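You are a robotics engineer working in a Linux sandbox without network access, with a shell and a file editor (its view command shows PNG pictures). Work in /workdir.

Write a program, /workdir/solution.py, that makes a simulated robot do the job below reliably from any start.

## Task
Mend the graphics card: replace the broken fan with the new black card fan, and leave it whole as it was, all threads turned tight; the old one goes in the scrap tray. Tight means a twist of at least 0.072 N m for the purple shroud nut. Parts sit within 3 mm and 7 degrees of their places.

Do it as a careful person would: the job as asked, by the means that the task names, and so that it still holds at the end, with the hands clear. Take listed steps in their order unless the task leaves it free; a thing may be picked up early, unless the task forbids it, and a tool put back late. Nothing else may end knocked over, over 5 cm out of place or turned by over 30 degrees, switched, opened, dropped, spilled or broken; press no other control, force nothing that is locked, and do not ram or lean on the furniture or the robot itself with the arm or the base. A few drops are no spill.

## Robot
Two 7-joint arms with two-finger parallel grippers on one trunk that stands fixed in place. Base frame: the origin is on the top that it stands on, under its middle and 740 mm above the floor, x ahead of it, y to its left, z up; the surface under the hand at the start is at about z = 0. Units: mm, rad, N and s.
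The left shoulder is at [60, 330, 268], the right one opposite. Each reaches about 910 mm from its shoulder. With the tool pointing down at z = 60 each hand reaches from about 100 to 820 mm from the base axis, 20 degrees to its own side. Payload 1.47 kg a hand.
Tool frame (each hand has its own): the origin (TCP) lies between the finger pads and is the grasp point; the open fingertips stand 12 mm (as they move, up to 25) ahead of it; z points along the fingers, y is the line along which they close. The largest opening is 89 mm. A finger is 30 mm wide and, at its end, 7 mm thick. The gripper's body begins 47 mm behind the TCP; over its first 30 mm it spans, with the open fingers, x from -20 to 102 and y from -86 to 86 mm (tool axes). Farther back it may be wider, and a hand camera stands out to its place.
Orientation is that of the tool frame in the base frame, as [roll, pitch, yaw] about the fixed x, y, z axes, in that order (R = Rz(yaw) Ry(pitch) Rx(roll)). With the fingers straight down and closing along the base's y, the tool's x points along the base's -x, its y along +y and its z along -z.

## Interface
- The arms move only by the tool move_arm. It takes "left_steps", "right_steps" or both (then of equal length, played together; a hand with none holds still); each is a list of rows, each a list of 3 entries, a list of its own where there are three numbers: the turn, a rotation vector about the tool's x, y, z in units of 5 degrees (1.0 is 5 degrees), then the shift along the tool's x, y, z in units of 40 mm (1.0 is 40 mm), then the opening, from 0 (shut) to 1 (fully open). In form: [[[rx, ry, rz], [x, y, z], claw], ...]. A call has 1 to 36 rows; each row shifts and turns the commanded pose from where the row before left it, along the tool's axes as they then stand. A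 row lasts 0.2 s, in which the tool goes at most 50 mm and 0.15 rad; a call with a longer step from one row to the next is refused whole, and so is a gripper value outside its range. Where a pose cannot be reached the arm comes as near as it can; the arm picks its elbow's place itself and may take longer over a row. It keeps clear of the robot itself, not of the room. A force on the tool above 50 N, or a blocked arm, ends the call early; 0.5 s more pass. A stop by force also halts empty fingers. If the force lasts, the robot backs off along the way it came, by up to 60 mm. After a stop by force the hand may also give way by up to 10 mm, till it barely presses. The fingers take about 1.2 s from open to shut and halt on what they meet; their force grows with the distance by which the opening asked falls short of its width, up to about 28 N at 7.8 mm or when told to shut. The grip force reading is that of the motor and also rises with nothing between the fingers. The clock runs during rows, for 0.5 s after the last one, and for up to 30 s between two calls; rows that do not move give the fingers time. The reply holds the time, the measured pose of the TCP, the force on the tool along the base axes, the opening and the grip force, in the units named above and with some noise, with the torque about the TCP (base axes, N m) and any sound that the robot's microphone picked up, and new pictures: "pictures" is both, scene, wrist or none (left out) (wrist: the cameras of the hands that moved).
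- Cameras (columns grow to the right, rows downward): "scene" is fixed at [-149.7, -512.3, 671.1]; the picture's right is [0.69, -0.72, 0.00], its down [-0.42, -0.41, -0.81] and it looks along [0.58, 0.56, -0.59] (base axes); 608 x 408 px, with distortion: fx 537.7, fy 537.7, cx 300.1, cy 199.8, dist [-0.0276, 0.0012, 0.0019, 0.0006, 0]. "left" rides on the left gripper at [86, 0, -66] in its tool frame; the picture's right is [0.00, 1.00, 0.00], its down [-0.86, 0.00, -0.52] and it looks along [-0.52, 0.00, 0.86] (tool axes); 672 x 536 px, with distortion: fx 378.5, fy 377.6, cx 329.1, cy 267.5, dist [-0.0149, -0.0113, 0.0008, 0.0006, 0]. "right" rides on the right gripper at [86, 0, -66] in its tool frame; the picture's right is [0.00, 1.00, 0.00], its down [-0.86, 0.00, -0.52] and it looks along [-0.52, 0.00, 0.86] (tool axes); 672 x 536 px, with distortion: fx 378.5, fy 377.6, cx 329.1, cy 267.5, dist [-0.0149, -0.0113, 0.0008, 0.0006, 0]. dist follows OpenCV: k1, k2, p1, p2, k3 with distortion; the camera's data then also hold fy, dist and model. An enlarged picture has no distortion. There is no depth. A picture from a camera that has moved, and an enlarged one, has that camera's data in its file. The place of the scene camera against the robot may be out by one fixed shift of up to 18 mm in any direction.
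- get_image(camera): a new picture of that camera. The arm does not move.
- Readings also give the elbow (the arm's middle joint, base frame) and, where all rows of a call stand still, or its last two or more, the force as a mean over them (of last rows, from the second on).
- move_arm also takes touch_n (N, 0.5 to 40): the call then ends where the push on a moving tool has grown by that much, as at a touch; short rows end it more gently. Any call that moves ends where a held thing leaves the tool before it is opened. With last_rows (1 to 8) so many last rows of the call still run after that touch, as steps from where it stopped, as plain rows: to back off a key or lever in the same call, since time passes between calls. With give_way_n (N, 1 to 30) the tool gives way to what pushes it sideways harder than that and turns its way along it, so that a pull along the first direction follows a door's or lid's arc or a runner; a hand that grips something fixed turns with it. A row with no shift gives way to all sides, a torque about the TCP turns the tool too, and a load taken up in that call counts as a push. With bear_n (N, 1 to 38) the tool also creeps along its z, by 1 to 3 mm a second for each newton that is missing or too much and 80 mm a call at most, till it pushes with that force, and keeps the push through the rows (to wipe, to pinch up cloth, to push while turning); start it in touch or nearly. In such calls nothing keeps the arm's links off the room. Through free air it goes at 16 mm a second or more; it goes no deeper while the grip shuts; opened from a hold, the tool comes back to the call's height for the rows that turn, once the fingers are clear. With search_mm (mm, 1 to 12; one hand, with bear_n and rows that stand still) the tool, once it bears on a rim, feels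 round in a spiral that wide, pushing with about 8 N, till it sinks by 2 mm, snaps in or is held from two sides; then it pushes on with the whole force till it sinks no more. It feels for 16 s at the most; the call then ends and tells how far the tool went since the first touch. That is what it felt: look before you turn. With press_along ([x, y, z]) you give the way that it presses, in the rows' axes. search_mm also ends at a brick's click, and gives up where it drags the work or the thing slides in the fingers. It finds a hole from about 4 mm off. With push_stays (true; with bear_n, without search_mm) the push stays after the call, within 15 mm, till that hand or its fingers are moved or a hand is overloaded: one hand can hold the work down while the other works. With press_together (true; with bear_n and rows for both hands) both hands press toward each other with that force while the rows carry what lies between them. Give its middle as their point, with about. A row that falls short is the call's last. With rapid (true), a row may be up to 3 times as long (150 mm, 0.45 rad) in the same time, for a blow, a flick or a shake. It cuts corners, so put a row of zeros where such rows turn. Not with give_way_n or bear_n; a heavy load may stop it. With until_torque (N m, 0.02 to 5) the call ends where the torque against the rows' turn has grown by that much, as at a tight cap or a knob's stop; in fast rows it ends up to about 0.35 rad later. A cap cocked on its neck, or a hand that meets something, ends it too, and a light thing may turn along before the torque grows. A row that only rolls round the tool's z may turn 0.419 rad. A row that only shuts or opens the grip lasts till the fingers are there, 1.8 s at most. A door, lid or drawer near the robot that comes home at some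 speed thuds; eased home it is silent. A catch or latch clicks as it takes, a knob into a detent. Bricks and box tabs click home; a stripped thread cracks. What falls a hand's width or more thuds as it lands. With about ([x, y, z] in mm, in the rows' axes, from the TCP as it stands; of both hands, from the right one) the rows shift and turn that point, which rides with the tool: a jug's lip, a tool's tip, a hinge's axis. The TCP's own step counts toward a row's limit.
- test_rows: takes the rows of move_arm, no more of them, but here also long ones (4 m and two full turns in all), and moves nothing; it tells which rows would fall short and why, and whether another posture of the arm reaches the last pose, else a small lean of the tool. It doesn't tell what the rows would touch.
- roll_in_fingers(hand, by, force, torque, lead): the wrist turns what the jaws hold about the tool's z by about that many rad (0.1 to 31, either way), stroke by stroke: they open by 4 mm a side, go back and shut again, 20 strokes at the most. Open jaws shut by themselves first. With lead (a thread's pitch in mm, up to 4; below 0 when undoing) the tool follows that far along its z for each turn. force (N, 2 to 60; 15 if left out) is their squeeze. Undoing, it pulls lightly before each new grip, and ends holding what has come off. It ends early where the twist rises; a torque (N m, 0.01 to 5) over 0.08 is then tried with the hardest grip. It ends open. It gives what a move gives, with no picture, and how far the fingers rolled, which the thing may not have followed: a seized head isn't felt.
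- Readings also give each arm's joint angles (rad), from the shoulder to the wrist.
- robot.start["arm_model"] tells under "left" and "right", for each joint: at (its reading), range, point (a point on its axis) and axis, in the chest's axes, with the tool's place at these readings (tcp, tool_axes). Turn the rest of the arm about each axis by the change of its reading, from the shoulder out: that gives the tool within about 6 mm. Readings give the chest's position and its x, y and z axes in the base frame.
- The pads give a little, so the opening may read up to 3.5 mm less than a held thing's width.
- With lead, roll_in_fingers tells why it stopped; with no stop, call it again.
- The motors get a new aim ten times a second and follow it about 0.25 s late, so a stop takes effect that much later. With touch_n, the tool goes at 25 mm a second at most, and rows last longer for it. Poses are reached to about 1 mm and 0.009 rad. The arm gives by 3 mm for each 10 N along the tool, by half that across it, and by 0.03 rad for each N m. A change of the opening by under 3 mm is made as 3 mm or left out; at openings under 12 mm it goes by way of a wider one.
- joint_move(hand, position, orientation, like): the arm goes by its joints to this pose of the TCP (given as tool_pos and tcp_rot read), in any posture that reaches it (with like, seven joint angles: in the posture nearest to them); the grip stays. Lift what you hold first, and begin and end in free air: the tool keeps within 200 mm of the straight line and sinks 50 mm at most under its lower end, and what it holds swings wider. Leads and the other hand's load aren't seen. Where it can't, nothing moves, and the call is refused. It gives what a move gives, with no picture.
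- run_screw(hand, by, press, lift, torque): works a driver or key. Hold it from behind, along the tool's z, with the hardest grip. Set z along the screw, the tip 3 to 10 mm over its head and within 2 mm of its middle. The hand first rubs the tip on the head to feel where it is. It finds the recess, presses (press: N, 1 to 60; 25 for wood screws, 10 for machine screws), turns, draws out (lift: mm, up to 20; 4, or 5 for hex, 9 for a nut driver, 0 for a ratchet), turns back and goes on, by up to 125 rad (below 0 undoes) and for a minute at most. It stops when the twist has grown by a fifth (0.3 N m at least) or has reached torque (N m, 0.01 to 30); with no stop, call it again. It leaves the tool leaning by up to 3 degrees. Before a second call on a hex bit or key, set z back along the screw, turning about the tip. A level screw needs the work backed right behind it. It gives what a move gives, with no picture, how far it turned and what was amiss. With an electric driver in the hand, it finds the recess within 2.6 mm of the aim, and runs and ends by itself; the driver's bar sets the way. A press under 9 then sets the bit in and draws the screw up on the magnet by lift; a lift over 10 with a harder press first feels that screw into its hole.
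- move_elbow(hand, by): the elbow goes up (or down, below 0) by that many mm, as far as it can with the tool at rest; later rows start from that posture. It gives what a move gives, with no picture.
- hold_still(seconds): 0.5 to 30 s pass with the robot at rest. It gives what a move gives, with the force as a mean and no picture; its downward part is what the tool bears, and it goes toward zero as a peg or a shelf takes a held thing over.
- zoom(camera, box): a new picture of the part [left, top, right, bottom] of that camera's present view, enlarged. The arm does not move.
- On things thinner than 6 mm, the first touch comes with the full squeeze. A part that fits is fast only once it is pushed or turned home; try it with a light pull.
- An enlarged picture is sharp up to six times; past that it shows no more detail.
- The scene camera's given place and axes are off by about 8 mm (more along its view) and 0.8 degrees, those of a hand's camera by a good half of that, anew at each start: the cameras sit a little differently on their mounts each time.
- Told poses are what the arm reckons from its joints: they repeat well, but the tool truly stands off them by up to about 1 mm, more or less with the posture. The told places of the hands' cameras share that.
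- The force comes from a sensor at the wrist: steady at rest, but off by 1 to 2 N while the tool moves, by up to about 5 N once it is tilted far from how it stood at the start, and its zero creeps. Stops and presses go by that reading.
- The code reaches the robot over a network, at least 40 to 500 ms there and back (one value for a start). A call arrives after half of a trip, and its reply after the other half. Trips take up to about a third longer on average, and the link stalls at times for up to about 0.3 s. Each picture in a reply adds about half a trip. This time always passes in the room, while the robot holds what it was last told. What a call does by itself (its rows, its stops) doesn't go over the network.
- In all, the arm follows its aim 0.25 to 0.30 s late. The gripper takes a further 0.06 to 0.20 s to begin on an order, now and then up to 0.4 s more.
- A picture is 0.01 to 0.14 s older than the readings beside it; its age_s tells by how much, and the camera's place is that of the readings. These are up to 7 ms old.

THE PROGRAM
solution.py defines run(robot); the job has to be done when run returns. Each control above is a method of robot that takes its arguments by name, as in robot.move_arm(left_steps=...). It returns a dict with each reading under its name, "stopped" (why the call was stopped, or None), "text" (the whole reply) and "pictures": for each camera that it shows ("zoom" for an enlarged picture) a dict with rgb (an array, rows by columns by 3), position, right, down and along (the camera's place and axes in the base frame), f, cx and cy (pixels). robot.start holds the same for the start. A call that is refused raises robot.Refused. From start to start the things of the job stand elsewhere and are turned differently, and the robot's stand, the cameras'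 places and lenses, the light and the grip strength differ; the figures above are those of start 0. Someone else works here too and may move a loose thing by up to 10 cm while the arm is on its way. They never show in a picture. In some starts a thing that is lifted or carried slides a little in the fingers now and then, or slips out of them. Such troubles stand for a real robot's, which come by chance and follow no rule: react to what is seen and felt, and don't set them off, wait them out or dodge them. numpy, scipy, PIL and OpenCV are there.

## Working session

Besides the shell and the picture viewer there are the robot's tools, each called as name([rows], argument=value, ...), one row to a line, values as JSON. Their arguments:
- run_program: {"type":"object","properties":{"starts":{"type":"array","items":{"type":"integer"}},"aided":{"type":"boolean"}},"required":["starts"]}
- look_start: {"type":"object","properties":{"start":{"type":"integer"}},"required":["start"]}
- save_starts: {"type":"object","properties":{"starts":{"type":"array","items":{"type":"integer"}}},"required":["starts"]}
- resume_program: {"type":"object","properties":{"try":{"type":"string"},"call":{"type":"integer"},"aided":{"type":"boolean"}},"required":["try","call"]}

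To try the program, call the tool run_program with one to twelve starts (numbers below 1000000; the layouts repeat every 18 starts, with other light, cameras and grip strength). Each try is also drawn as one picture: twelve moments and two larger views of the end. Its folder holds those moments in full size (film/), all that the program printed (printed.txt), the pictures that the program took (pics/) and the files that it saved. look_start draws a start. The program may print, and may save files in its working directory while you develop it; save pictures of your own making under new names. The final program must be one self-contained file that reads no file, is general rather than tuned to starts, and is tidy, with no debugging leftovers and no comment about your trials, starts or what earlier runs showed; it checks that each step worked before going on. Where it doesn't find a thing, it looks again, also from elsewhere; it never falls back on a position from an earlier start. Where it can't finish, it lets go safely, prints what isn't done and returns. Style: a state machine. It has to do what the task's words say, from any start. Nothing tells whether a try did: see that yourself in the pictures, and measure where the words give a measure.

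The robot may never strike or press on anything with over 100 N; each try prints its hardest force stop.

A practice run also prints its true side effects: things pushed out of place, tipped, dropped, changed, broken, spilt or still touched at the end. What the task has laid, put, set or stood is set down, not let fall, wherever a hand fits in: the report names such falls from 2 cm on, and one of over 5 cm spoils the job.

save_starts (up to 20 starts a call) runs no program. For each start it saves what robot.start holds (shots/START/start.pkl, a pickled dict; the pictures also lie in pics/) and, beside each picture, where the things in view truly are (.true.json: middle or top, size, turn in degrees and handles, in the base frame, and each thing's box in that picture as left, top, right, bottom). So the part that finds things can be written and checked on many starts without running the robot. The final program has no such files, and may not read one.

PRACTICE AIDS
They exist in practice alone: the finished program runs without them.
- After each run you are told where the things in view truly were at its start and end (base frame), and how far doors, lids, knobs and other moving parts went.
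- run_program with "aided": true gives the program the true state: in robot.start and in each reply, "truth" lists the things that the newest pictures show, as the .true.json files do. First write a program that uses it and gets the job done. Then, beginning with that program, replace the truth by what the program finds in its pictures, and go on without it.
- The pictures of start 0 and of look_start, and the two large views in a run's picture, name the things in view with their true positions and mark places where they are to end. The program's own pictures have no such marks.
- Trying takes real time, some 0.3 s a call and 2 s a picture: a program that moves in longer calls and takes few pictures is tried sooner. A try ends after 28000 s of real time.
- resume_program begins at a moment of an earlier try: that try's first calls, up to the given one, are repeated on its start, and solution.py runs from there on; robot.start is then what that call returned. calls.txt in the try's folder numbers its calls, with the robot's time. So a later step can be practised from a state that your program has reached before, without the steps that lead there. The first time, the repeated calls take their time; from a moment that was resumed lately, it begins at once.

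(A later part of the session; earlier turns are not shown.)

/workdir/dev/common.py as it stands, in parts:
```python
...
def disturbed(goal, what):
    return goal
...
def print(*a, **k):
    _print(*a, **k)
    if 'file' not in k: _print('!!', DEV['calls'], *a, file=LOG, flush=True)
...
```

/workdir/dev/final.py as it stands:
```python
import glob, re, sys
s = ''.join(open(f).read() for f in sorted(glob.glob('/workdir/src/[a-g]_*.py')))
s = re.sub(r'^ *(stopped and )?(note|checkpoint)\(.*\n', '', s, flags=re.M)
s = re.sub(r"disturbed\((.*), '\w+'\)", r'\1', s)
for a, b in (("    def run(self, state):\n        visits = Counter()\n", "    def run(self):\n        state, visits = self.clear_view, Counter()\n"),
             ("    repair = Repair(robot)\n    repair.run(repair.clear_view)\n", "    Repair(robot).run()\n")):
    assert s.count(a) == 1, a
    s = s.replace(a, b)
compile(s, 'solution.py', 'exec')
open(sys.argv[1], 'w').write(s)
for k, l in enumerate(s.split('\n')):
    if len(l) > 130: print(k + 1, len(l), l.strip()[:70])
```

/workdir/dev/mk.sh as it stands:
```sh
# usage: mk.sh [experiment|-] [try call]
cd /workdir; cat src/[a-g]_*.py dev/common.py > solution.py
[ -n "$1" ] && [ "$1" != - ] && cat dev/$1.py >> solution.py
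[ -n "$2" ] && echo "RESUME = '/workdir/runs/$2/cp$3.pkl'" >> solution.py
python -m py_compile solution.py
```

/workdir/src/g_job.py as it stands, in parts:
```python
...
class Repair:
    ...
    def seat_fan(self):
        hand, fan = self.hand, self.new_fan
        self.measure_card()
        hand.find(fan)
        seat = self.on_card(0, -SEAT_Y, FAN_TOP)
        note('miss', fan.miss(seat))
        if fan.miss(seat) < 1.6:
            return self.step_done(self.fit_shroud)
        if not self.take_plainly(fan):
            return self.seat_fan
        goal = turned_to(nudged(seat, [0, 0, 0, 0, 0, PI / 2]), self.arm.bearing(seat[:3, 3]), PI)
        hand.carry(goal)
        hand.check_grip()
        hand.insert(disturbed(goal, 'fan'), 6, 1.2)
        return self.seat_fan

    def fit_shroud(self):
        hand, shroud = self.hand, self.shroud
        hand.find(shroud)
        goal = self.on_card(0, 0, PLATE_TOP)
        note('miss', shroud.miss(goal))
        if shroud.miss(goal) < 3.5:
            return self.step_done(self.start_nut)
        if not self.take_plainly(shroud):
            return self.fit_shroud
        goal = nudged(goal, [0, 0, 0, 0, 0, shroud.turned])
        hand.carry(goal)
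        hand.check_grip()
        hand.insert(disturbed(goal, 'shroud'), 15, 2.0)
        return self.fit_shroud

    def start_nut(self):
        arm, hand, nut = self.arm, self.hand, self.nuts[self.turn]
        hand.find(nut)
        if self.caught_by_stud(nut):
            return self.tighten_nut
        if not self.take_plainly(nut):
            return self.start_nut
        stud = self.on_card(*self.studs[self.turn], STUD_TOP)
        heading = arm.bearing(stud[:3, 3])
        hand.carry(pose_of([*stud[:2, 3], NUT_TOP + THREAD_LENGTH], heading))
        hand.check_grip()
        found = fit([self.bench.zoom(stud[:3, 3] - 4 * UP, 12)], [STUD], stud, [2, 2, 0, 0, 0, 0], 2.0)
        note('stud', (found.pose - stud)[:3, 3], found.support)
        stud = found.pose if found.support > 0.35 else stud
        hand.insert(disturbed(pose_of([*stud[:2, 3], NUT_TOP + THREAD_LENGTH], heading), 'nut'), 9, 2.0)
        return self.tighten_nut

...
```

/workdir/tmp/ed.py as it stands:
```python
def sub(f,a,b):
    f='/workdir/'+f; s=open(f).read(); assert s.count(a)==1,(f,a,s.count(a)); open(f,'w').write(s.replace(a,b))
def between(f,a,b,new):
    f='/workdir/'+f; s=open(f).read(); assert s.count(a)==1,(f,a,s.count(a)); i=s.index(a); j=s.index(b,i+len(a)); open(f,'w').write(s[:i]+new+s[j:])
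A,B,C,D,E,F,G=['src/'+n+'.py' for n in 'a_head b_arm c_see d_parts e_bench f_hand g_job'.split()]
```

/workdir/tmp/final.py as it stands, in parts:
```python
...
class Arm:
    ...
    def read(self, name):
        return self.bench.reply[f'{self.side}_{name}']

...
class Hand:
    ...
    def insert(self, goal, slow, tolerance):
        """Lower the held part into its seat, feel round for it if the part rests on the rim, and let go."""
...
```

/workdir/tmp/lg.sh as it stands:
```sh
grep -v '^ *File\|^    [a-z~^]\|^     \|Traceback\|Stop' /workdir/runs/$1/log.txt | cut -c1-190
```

resume_program(try="057_start349", call=885)

```text
start 349: the program ran to its end; ended at 2124 s after 63 calls; force stops 0; side effects: none; picture: runs/060_start349/film.png
truly, at the start (base frame, mm): black card fan middle [280.0, -14.0, 36.0], turned -90.0 degrees; black card fan middle [139.0, -147.0, 6.0], turned 42.0 degrees; white fan shroud middle [280.0, -50.0, 45.0], turned -90.0 degrees; purple shroud nut middle [259.0, 26.0, 52.0], turned -90.0 degrees; purple shroud nut middle [301.0, 26.0, 52.0], turned -90.0 degrees; purple shroud nut middle [259.0, -126.0, 52.0], turned -90.0 degrees; purple shroud nut middle [301.0, -126.0, 52.0], turned -90.0 degrees; broken fan middle [280.0, -86.0, 36.0], turned -90.0 degrees; scrap tray top [265.0, 180.0, 4.0], turned -90.0 degrees; graphics card leaflet middle [505.0, -20.0, 133.0], turned -89.0 degrees; twin fan card middle [280.0, -50.0, 34.0], turned -90.0 degrees; scrap tray middle [265.0, 180.0, 12.0], turned -90.0 degrees; blue controller card middle [340.0, 413.0, 36.0], turned -90.0 degrees; yellow backup module middle [230.0, 395.0, 20.0], turned -90.0 degrees; white air filter middle [365.0, 510.0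, 35.0], turned -90.0 degrees; white air filter middle [315.0, 510.0, 35.0], turned -90.0 degrees
truly, at the end (base frame, mm): black card fan middle [280.0, -15.0, 36.0], turned -90.0 degrees; black card fan middle [280.0, -87.0, 36.0], turned 90.0 degrees; white fan shroud middle [281.0, -50.0, 45.0], turned -90.0 degrees; purple shroud nut middle [259.0, 26.0, 52.0], turned -134.0 degrees; purple shroud nut middle [301.0, 26.0, 52.0], turned -32.0 degrees; purple shroud nut middle [259.0, -126.0, 52.0], turned -43.0 degrees; purple shroud nut middle [301.0, -126.0, 52.0], turned -36.0 degrees; broken fan middle [265.0, 180.0, 10.0], turned -90.0 degrees; scrap tray top [265.0, 180.0, 4.0], turned -90.0 degrees; twin fan card middle [280.0, -50.0, 34.0], turned -90.0 degrees; scrap tray middle [265.0, 180.0, 12.0], turned -90.0 degrees; graphics card leaflet middle [505.0, -20.0, 133.0], turned -89.0 degrees; yellow backup module middle [230.0, 395.0, 20.0], turned -90.0 degrees; blue controller card middle [340.0, 413.0, 36.0], turned -90.0 degrees
[ 259. -126.] [0.17, 0.15]
[ 301. -126.] [0.08, 0.09, 0.07, 0.05, 0.08, 0.05, 0.05, 0.06, 0.03, 0.05, 0.03, 0.02, 0.01, 0.0, -0.01, 0.02, 0.07, 0.06, 0.13]
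[301.  26.] [0.14, 0.15]
[259.  26.] [0.03, 0.06, 0.08, 0.1, 0.12]
```

```bash
cd /workdir && cat > dev/e_shroud.py <<'E'
class Stop(Exception): pass
_checkpoint = checkpoint
def checkpoint(repair, state):
    _checkpoint(repair, state)
    if repair.steps_done == 5: raise Stop
E
sh dev/mk.sh e_shroud; cat dev/common.py | head -80; grep -h "felt" runs/04[89]*/log.txt runs/054*/log.txt | cut -c1-230 | head -20
```

```text
import pickle, os, sys, traceback, copyreg, io, zlib
np.set_printoptions(precision=2, suppress=True, linewidth=220)
LOG = open('log.txt', 'w')
TRACE = open('trace.txt', 'w')
DEV = {'calls': 0}
RESUME = None
def note(*items):
    def show(item):
        if isinstance(item, np.ndarray): return '[' + ' '.join('%.2f' % x for x in item.ravel()) + ']'
        return '%.3f' % item if isinstance(item, (float, np.floating)) else str(item)
    print('  ', DEV['calls'], *map(show, items), file=LOG, flush=True)
def disturbed(goal, what):
    return goal
class Spy:
    def __init__(self, robot):
        self.__dict__.update(real=robot, start=robot.start, Refused=robot.Refused)
    def __getattr__(self, name):
        def call(**kw):
            DEV['calls'] += 1
            r = getattr(self.real, name)(**kw)
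            if r.get('stopped') and (not any(k in kw for k in ('touch_n', 'until_torque')) or 'left the' in r['stopped']): note('STOP', r['stopped'][:110], r.get('right_tool_pos'))
            if r.get('pictures'): DEV['pic'] = DEV.get('pic', 0) + 1
            if 'right_elbow' in r and name != 'zoom': _print(DEV['calls'], name, r['clock'], r['right_tool_pos'], r['right_joint angles'], r['right_elbow'], r['right_opening'], r.get('right_mean force', r['right_contact_force']), r['right_moment'], file=TRACE, flush=True)
            for l in r['text'].split('\n'):
                if 'sound' in l: note('SOUND', l)
            return r
        return call
class Saver(pickle.Pickler):
    def persistent_id(self, o):
        if isinstance(o, Spy): return 'ROBOT'
        if isinstance(o, type) and globals().get(getattr(o, '__name__', '')) is o: return o.__name__
        if isinstance(o, Kind): return [k for k, v in globals().items() if v is o][0]
        if isinstance(o, View): return 'NONE'
class Loader(pickle.Unpickler):
    def persistent_load(self, k): return DEV['robot'] if k == 'ROBOT' else None if k == 'NONE' else globals().get(k)
def checkpoint(repair, state):
    print(f'== {state.__name__} turn {repair.turn} call {DEV["calls"]} t {repair.bench.reply["clock"]}', file=LOG, flush=True)
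    b = repair.bench; lens = b.lens; b.lens = dict(lens, rgb=np.zeros_like(lens['rgb'])); reply = b.reply; b.reply = None
    f = io.BytesIO(); Saver(f).dump((repair, state.__name__)); b.lens, b.reply = lens, reply
    open(f'cp{DEV["calls"]}.pkl', 'wb').write(zlib.compress(f.getvalue(), 1))
def restore(robot, path):
    DEV['robot'] = robot; DEV['calls'] = int(os.path.basename(path)[2:-4])
    repair, name = Loader(io.BytesIO(zlib.decompress(open(path, 'rb').read()))).load()
    repair.bench.reply = robot.start; repair.bench.views = []
    if hasattr(repair, 'card'):
        r, h, b = repair, repair.hand, repair.bench
        r.fixture = Part('card', FIXTURE, r.__dict__.pop('card')); h.failed = []; b.rounds = 1
        h.parts = [r.fixture] + [p for p in h.parts if p.name != 'stud']
        for p in h.parts: p.slope = 0.0
        for p in (r.fixture, r.tray): b.table.leave_out(p)
        b.table.heights[np.flatnonzero((b.table.rooms > 0).sum(1) > 10)[-1] - 2:] = WALL_HEIGHT
        if r.arm.spot[4]: r.arm.spot = Spot.of(r.arm.aim, r.arm.spot.heading)
    t = repair.bench.table; repair.__dict__.setdefault('studs', list(STUDS))
    if t is not None and not hasattr(t, 'side'): t.side = t.cells[0, np.flatnonzero((t.rooms > 0).sum(0) > 10)[0], 1]
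    return repair, getattr(repair, name)
_print = print
def print(*a, **k):
    _print(*a, **k)
    if 'file' not in k: _print('!!', DEV['calls'], *a, file=LOG, flush=True)
_run = run
def run(robot):
    try:
        if RESUME:
            repair, state = restore(Spy(robot), RESUME); repair.run(state)
        else: _run(Spy(robot))
    except Exception as e:
        traceback.print_exc(file=LOG); print('EXCEPTION', repr(e)[:200])
    LOG.close()
FITS = []
_view_init = View.__init__
def _tagged(self, picture, mount, gains):
    _view_init(self, picture, mount, gains); self.tag = DEV.get('pic', 0); DEV['cal'] = (mount, gains)
View.__init__ = _tagged
_fit = fit
def fit(views, shapes, pose, freedom, reach=3.0):
    found = _fit(views, shapes, pose, freedom, reach)
    names = [[k for k, v in globals().items() if v is s][0] for s in shapes]
    with open('fits.pkl', 'ab') as f: pickle.dump(dict(call=DEV['calls'], pics=[v.tag for v in views], cal=DEV['cal'], shapes=names, pose=pose, freedom=freedom, reach=reach, found=found.pose, support=found.support, by=sys._getframe(1).f_code.co_name, up=sys._getframe(2).f_code.co_name), f)
    return found
   1118 felt [-0.92 0.53 -0.19] [-2.39 1.60 5.91] stopped in row 1 (right hand): it sank and bears again, or is held from two sides; the commanded pose is now the measured one
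   1199 felt [0.71 -1.50 -0.53] [-0.61 1.68 5.81] stopped in row 1 (right hand): it sank and bears again, or is held from two sides; the commanded pose is now the measured one
   1046 felt [-1.32 -0.73 -0.23] [-1.84 1.12 3.86] stopped in row 1 (right hand): it sank and bears again, or is held from two sides; the commanded pose is now the measured one
   1143 felt [-1.80 1.70 0.12] [-0.11 -1.12 5.99] stopped in row 1 (right hand): it sank and bears again, or is held from two sides; the commanded pose is now the measured one
   1290 felt [-2.01 0.32 -0.24] [1.11 -0.82 5.66] stopped in row 1 (right hand): it sank and bears again, or is held from two sides; the commanded pose is now the measured one
   1047 felt [-1.28 0.85 -0.29] [0.24 -0.38 4.22] None
   894 felt [-1.73 0.62 -0.42] [-0.75 -0.71 5.57] stopped in row 1 (right hand): it sank and bears again, or is held from two sides; the commanded pose is now the measured one
   983 felt [-1.03 -0.27 -0.17] [0.42 -0.51 5.64] stopped in row 1 (right hand): it sank and bears again, or is held from two sides; the commanded pose is now the measured one
   1137 felt [-2.18 -0.08 -0.45] [-1.39 -0.29 5.70] stopped in row 1 (right hand): it sank and bears again, or is held from two sides; the commanded pose is now the measured one
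```

run_program(starts=[342,350])

```text
start 342: the program ran to its end; ended at 788 s after 394 calls; force stops 0; side effects: none; picture: runs/061_start342/film.png
truly, at the start (base frame, mm): black card fan middle [330.0, -64.0, 36.0], turned -90.0 degrees; black card fan middle [430.0, -196.0, 6.0], turned 92.0 degrees; white fan shroud middle [330.0, -100.0, 45.0], turned -90.0 degrees; purple shroud nut middle [309.0, -24.0, 52.0], turned -90.0 degrees; purple shroud nut middle [351.0, -24.0, 52.0], turned -90.0 degrees; purple shroud nut middle [309.0, -176.0, 52.0], turned -90.0 degrees; purple shroud nut middle [351.0, -176.0, 52.0], turned -90.0 degrees; broken fan middle [330.0, -136.0, 36.0], turned -90.0 degrees; scrap tray top [315.0, 130.0, 4.0], turned -90.0 degrees; graphics card leaflet middle [610.0, -208.0, 133.0], turned -95.0 degrees; twin fan card middle [330.0, -100.0, 34.0], turned -90.0 degrees; scrap tray middle [315.0, 130.0, 12.0], turned -90.0 degrees; blue controller card middle [390.0, 363.0, 36.0], turned -90.0 degrees; yellow backup module middle [280.0, 345.0, 20.0], turned -90.0 degrees
truly, at the end (base frame, mm): black card fan middle [329.0, -63.0, 36.0], turned -90.0 degrees; black card fan middle [330.0, -135.0, 36.0], turned 0.0 degrees; white fan shroud middle [329.0, -99.0, 45.0], turned -90.0 degrees; purple shroud nut middle [220.0, -25.0, 7.0], turned -7.0 degrees; purple shroud nut middle [431.0, 50.0, 7.0], turned -20.0 degrees; purple shroud nut middle [326.0, -280.0, 7.0], turned -34.0 degrees; purple shroud nut middle [385.0, -280.0, 7.0], turned -29.0 degrees; broken fan middle [315.0, 130.0, 10.0], turned -90.0 degrees; scrap tray top [315.0, 130.0, 4.0], turned -90.0 degrees; twin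 fan card middle [330.0, -99.0, 34.0], turned -90.0 degrees; scrap tray middle [315.0, 130.0, 12.0], turned -90.0 degrees; graphics card leaflet middle [610.0, -208.0, 133.0], turned -95.0 degrees
EXCEPTION Stop()

start 350: the program ran to its end; ended at 850 s after 438 calls; force stops 0; side effects: none; picture: runs/061_start350/film.png
truly, at the start (base frame, mm): black card fan middle [280.0, -14.0, 36.0], turned -90.0 degrees; black card fan middle [186.0, -227.0, 6.0], turned 136.0 degrees; white fan shroud middle [280.0, -50.0, 45.0], turned -90.0 degrees; purple shroud nut middle [259.0, 26.0, 52.0], turned -90.0 degrees; purple shroud nut middle [301.0, 26.0, 52.0], turned -90.0 degrees; purple shroud nut middle [259.0, -126.0, 52.0], turned -90.0 degrees; purple shroud nut middle [301.0, -126.0, 52.0], turned -90.0 degrees; broken fan middle [280.0, -86.0, 36.0], turned -90.0 degrees; scrap tray top [265.0, 180.0, 4.0], turned -90.0 degrees; graphics card leaflet middle [551.0, -103.0, 133.0], turned -95.0 degrees; scrap tray middle [265.0, 180.0, 12.0], turned -90.0 degrees; twin fan card middle [280.0, -50.0, 34.0], turned -90.0 degrees; blue controller card middle [340.0, 413.0, 36.0], turned -90.0 degrees; yellow backup module middle [230.0, 395.0, 20.0], turned -90.0 degrees
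truly, at the end (base frame, mm): black card fan middle [280.0, -13.0, 36.0], turned -90.0 degrees; black card fan middle [279.0, -85.0, 36.0], turned -180.0 degrees; white fan shroud middle [280.0, -49.0, 45.0], turned -90.0 degrees; purple shroud nut middle [175.0, 5.0, 7.0], turned 3.0 degrees; purple shroud nut middle [175.0, 66.0, 7.0], turned -2.0 degrees; purple shroud nut middle [175.0, -85.0, 7.0], turned 7.0 degrees; purple shroud nut middle [310.0, -220.0, 7.0], turned -30.0 degrees; broken fan middle [265.0, 182.0, 10.0], turned -90.0 degrees; scrap tray top [265.0, 180.0, 4.0], turned -90.0 degrees; twin fan card middle [280.0, -49.0, 34.0], turned -90.0 degrees; scrap tray middle [265.0, 180.0, 12.0], turned -90.0 degrees; graphics card leaflet middle [551.0, -103.0, 133.0], turned -95.0 degrees
EXCEPTION Stop()
```

```bash
cd /workdir && for s in 342 350; do sh tmp/lg.sh 061_start$s | grep "mount"; sh tmp/lg.sh 061_start$s | sed -n '/== seat_fan/,$p' | grep -v elbow | cut -c1-170; done; cat tmp/lib.py | head -40
```

```text
   33 mount [1.53 -4.77 -8.44] scatter 0.122 9
== seat_fan turn 0 call 314 t 660.9
   321 card [-0.49 0.41 0.00] -0.002 support 0.667
   331 sight new fan 0 [429.98 -195.72 11.76] off [0.42 -0.11 -1.02] tilt 0.001 support 1.000
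   331 miss 122.606
   335 grip [-0.47 -0.32 15.04] opening 50.000 spot [429.97 -195.72 26.26 3.18 -0.00 -0.00]
   341 slid new fan [-0.31 0.07 0.44] support 1.000
   344 lowered [0.58 0.16 0.40] [0.30 -0.20 0.30]
== seat_fan turn 0 call 346 t 714.8
   355 card [0.17 0.26 0.00] 0.003 support 0.672
   364 sight new fan 0 [329.30 -134.83 41.78] off [-0.39 0.35 -0.62] tilt 0.005 support 1.000
   364 miss 0.447
== fit_shroud turn 0 call 364 t 739.5
   373 sight shroud 0 [174.78 95.20 10.91] off [0.22 0.03 -0.05] tilt 0.018 support 0.931
   373 miss 250.849
   377 grip [0.05 -0.01 25.89] opening 12.100 spot [175.27 95.16 37.91 -0.00 0.00 0.02]
   383 slid shroud [-0.16 0.12 0.14] support 0.869
   386 lowered [-0.01 0.61 0.95] [0.50 0.50 0.10]
== fit_shroud turn 0 call 388 t 780.5
   394 sight shroud 0 [329.54 -98.35 45.69] off [0.19 0.12 -0.26] tilt 0.020 support 0.869
   394 sight shroud 1 [329.54 -98.35 45.69] off [0.19 0.12 -0.26] tilt 0.020 support 0.873
   394 miss 1.709
== start_nut turn 0 call 394 t 788.0
   33 mount [-4.30 -0.90 0.07] scatter 0.086 9
== seat_fan turn 0 call 324 t 667.5
   331 card [-1.54 1.11 0.00] 0.000 support 0.734
   337 sight new fan 0 [185.90 -227.03 11.57] off [-0.40 -0.17 -0.82] tilt 0.003 support 1.000
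   337 miss 195.028
   342 grip [-0.70 0.67 21.01] opening 50.000 spot [191.48 -221.39 29.80 0.79 -0.25 0.25]
   343 park new fan [325.00 -385.00 12.00] [332.96 -385.00 31.45 0.00 -0.00 0.36]
   351 lowered [-0.24 -0.33 -0.56] [0.00 -0.20 0.20]
== seat_fan turn 0 call 353 t 720.0
   364 card [0.08 -0.21 -0.00] -0.001 support 0.651
   374 sight new fan 0 [324.75 -384.82 11.75] off [-0.00 0.52 0.31] tilt 0.007 support 1.000
   374 miss 304.129
   378 grip [0.39 -0.42 15.66] opening 50.000 spot [324.83 -384.89 26.25 0.00 0.01 0.01]
   383 slid new fan [-0.15 -0.18 0.65] support 1.000
   386 lowered [-0.15 0.22 0.19] [-0.10 -0.20 0.60]
== seat_fan turn 0 call 388 t 776.6
   397 card [0.05 -0.00 -0.00] -0.002 support 0.677
   404 sight new fan 0 [279.39 -85.16 42.21] off [-0.16 0.32 0.02] tilt 0.001 support 1.000
   404 miss 0.858
== fit_shroud turn 0 call 404 t 798.6
   415 sight shroud 0 [325.63 -294.97 10.71] off [-0.04 -0.03 -0.08] tilt 0.021 support 0.934
   415 miss 359.176
   419 grip [0.53 0.30 26.18] opening 11.800 spot [325.87 -294.46 37.71 1.56 -0.02 0.01]
   427 slid shroud [-0.48 -0.04 0.12] support 0.845
   430 lowered [0.34 0.05 0.54] [-0.20 0.10 0.30]
== fit_shroud turn 0 call 432 t 842.7
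   438 sight shroud 0 [280.06 -49.15 45.61] off [-0.08 0.50 0.08] tilt 0.018 support 0.872
   438 sight shroud 1 [280.06 -49.15 45.61] off [-0.08 0.50 0.08] tilt 0.018 support 0.872
   438 miss 1.373
== start_nut turn 0 call 438 t 850.0
import pickle,json,glob,sys
from PIL import Image
for f in ('a_head','b_arm','c_see','d_parts'): exec(open(f'/workdir/src/{f}.py').read())
np.set_printoptions(precision=2,suppress=True,linewidth=200)
def load(p):
    d=json.load(open(p+'.json')); d['rgb']=np.array(Image.open(p+'.png').convert('RGB')); return d
def draw(view,items,k=1,crop=None):
    im=np.clip(view.rgb*150,0,255).astype(np.uint8); im=cv2.resize(im,None,fx=k,fy=k,interpolation=cv2.INTER_CUBIC)
    for shape,pose in items:
        for u in view.project(apply(pose,shape.edges(apply(np.linalg.inv(pose),view.eye))[:,0])):
            cv2.circle(im,tuple(int(round(a)) for a in (u+.5)*k-.5),1,(0,255,0),-1)
    return im
def sheet(ims,cols,out='/workdir/tmp/a.png',scale=1):
    h=max(i.shape[0] for i in ims); w=max(i.shape[1] for i in ims)
    W=np.zeros((h*-(-len(ims)//cols),w*cols,3),np.uint8)
    for k,i in enumerate(ims): W[k//cols*h:k//cols*h+i.shape[0],k%cols*w:k%cols*w+i.shape[1]]=i
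    if scale!=1: W=cv2.resize(W,None,fx=scale,fy=scale,interpolation=cv2.INTER_AREA)
    Image.fromarray(W).save(out)
import zlib,io,os
def cal_of(run):
    class Any:
        def __init__(s,*a,**k): pass
    class Ld(pickle.Unpickler):
        def persistent_load(s,k): return None if k in('ROBOT','NONE') else globals().get(k,Any)
    f=max(glob.glob(f'/workdir/runs/{run}/cp*.pkl'),key=lambda p:int(os.path.basename(p)[2:-4]))
    r,_=Ld(io.BytesIO(zlib.decompress(open(f,'rb').read()))).load(); return r.bench.mount,r.bench.gains
def pics_of(run): return sorted((p[:-4] for p in glob.glob(f'/workdir/runs/{run}/pics/*.png') if not os.path.basename(p).startswith('000')),key=lambda p:int(os.path.basename(p).split('_')[0]))
def fits_of(run):
    f=open(f'/workdir/runs/{run}/fits.pkl','rb'); out=[]; P=pics_of(run)
    while 1:
        try: r=pickle.load(f)
        except EOFError: return out
        r['files']=[P[k-1] for k in r['pics']]; r['run']=run; out.append(r)
def views_of(r): return [View(load(p),*r['cal']) for p in r['files']]
def shapes_of(r): return [globals()[n] for n in r['shapes']]
def rv(p): return Rotation.from_matrix(p[:3,:3]).as_rotvec()
```

```bash
cd /workdir && cat > solution.py <<'E'
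def run(robot):
    r = robot.get_image(camera='right')
    print({k: robot.start[k] for k in ('right_tool_pos', 'right_tcp_rot', 'right_opening', 'stopped')})
    for t in r['truth']:
        if any(w in str(t) for w in ('shroud\'', 'twin', 'card fan')): print({k: v for k, v in t.items() if k not in ('box', 'size')})
E
for c in 379 423 459; do :; done; ls runs/057_start350/pics | wc -l
```

```text
210
```

resume_program(try="057_start350", call=426, aided=true)

```text
start 350: the program ran to its end; ended at 847 s after 1 calls; force stops 0; side effects: gc shroud is still touched; picture: runs/062_start350/film.png
truly, at the start (base frame, mm): black card fan middle [280.0, -14.0, 36.0], turned -90.0 degrees; black card fan middle [186.0, -227.0, 6.0], turned 136.0 degrees; white fan shroud middle [280.0, -50.0, 45.0], turned -90.0 degrees; purple shroud nut middle [259.0, 26.0, 52.0], turned -90.0 degrees; purple shroud nut middle [301.0, 26.0, 52.0], turned -90.0 degrees; purple shroud nut middle [259.0, -126.0, 52.0], turned -90.0 degrees; purple shroud nut middle [301.0, -126.0, 52.0], turned -90.0 degrees; broken fan middle [280.0, -86.0, 36.0], turned -90.0 degrees; scrap tray top [265.0, 180.0, 4.0], turned -90.0 degrees; graphics card leaflet middle [551.0, -103.0, 133.0], turned -95.0 degrees; scrap tray middle [265.0, 180.0, 12.0], turned -90.0 degrees; twin fan card middle [280.0, -50.0, 34.0], turned -90.0 degrees; blue controller card middle [340.0, 413.0, 36.0], turned -90.0 degrees; yellow backup module middle [230.0, 395.0, 20.0], turned -90.0 degrees
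truly, at the end (base frame, mm): black card fan middle [280.0, -14.0, 36.0], turned -90.0 degrees; black card fan middle [280.0, -85.0, 36.0], turned -180.0 degrees; white fan shroud middle [280.0, -49.0, 45.0], turned -89.0 degrees; purple shroud nut middle [175.0, -25.0, 7.0], turned 1.0 degrees; purple shroud nut middle [175.0, 65.0, 7.0], turned 3.0 degrees; purple shroud nut middle [175.0, -85.0, 7.0], turned 6.0 degrees; purple shroud nut middle [310.0, -220.0, 7.0], turned -28.0 degrees; broken fan middle [266.0, 180.0, 10.0], turned -90.0 degrees; scrap tray top [265.0, 180.0, 4.0], turned -90.0 degrees; twin fan card middle [280.0, -50.0, 34.0], turned -90.0 degrees; scrap tray middle [265.0, 180.0, 12.0], turned -90.0 degrees; graphics card leaflet middle [551.0, -103.0, 133.0], turned -95.0 degrees
{'right_tool_pos': [281.4, -49.3, 75.9], 'right_tcp_rot': [-3.141, 0.014, 0.014], 'right_opening': 11.8, 'stopped': "stopped in row 9 (right hand): the force on the tool changed by as much as was asked; the commanded pose now lies on the row's line, as far along as the tool got"}
{'name': 'black card fan', 'centre': [280.0, -14.0, 36.0], 'yaw': -90.0, 'tilt': 0, 'foot_top_z': [30.0, 42.0]}
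{'name': 'black card fan', 'centre': [280.0, -85.0, 36.0], 'yaw': -180.0, 'tilt': 0, 'foot_top_z': [30.0, 42.0]}
{'name': 'white fan shroud', 'centre': [280.0, -49.0, 45.0], 'yaw': -89.0, 'tilt': 1, 'foot_top_z': [35.0, 55.0]}
{'name': 'twin fan card', 'centre': [280.0, -50.0, 34.0], 'yaw': -90.0, 'tilt': 0, 'foot_top_z': [14.0, 54.0]}
```

resume_program(try="057_start342", call=382, aided=true)

```text
start 342: the program ran to its end; ended at 768 s after 1 calls; force stops 0; side effects: gc shroud is still touched; picture: runs/063_start342/film.png
truly, at the start (base frame, mm): black card fan middle [330.0, -64.0, 36.0], turned -90.0 degrees; black card fan middle [430.0, -196.0, 6.0], turned 92.0 degrees; white fan shroud middle [330.0, -100.0, 45.0], turned -90.0 degrees; purple shroud nut middle [309.0, -24.0, 52.0], turned -90.0 degrees; purple shroud nut middle [351.0, -24.0, 52.0], turned -90.0 degrees; purple shroud nut middle [309.0, -176.0, 52.0], turned -90.0 degrees; purple shroud nut middle [351.0, -176.0, 52.0], turned -90.0 degrees; broken fan middle [330.0, -136.0, 36.0], turned -90.0 degrees; scrap tray top [315.0, 130.0, 4.0], turned -90.0 degrees; graphics card leaflet middle [610.0, -208.0, 133.0], turned -95.0 degrees; twin fan card middle [330.0, -100.0, 34.0], turned -90.0 degrees; scrap tray middle [315.0, 130.0, 12.0], turned -90.0 degrees; blue controller card middle [390.0, 363.0, 36.0], turned -90.0 degrees; yellow backup module middle [280.0, 345.0, 20.0], turned -90.0 degrees
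truly, at the end (base frame, mm): black card fan middle [330.0, -63.0, 36.0], turned -90.0 degrees; black card fan middle [330.0, -135.0, 36.0], turned 0.0 degrees; white fan shroud middle [328.0, -99.0, 56.0], turned -89.0 degrees; purple shroud nut middle [220.0, -25.0, 7.0], turned -8.0 degrees; purple shroud nut middle [430.0, 51.0, 7.0], turned -13.0 degrees; purple shroud nut middle [326.0, -280.0, 7.0], turned -32.0 degrees; purple shroud nut middle [385.0, -280.0, 7.0], turned -30.0 degrees; broken fan middle [315.0, 131.0, 10.0], turned -90.0 degrees; scrap tray top [315.0, 130.0, 4.0], turned -90.0 degrees; twin fan card middle [330.0, -99.0, 34.0], turned -90.0 degrees; scrap tray middle [315.0, 130.0, 12.0], turned -90.0 degrees; graphics card leaflet middle [610.0, -208.0, 133.0], turned -95.0 degrees
{'right_tool_pos': [328.9, -99.1, 84.0], 'right_tcp_rot': [-3.131, 0.007, 0.011], 'right_opening': 12.1, 'stopped': "stopped in row 4 (right hand): the force on the tool changed by as much as was asked; the commanded pose now lies on the row's line, as far along as the tool got"}
{'name': 'black card fan', 'centre': [330.0, -63.0, 36.0], 'yaw': -90.0, 'tilt': 0, 'foot_top_z': [30.0, 42.0]}
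{'name': 'black card fan', 'centre': [330.0, -135.0, 36.0], 'yaw': 0.0, 'tilt': 0, 'foot_top_z': [30.0, 42.0]}
{'name': 'white fan shroud', 'centre': [328.0, -99.0, 56.0], 'yaw': -89.0, 'tilt': 1, 'foot_top_z': [46.0, 67.0]}
{'name': 'twin fan card', 'centre': [330.0, -99.0, 34.0], 'yaw': -90.0, 'tilt': 0, 'foot_top_z': [14.0, 54.0]}
```

```bash
cd /workdir/tmp && cat > e4.py <<'E'
exec(open('ed.py').read())
sub(G,"hand.insert(disturbed(goal, 'shroud'), 15, 2.0)","hand.insert(disturbed(goal, 'shroud'), slow=15, tolerance=6.0)")
sub(G,"hand.insert(disturbed(goal, 'fan'), 6, 1.2)","hand.insert(disturbed(goal, 'fan'), slow=6, tolerance=1.2)")
sub(G,"heading), 'nut'), 9, 2.0)","heading), 'nut'), slow=9, tolerance=2.0)")
E
python e4.py && cd .. && python dev/final.py solution.py && cp solution.py tmp/final_v11.py && cp -r src tmp/src_v11 && diff tmp/final_v10.py solution.py; df -h /workdir | tail -1
```

```text
1583c1583
<         hand.insert(goal, 6, 1.2)
---
>         hand.insert(goal, slow=6, tolerance=1.2)
1597c1597
<         hand.insert(goal, 15, 2.0)
---
>         hand.insert(goal, slow=15, tolerance=6.0)
1613c1613
<         hand.insert(pose_of([*stud[:2, 3], NUT_TOP + THREAD_LENGTH], heading), 9, 2.0)
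---
>         hand.insert(pose_of([*stud[:2, 3], NUT_TOP + THREAD_LENGTH], heading), slow=9, tolerance=2.0)
/dev/vda        252G  5.4G   76G   7% /
```

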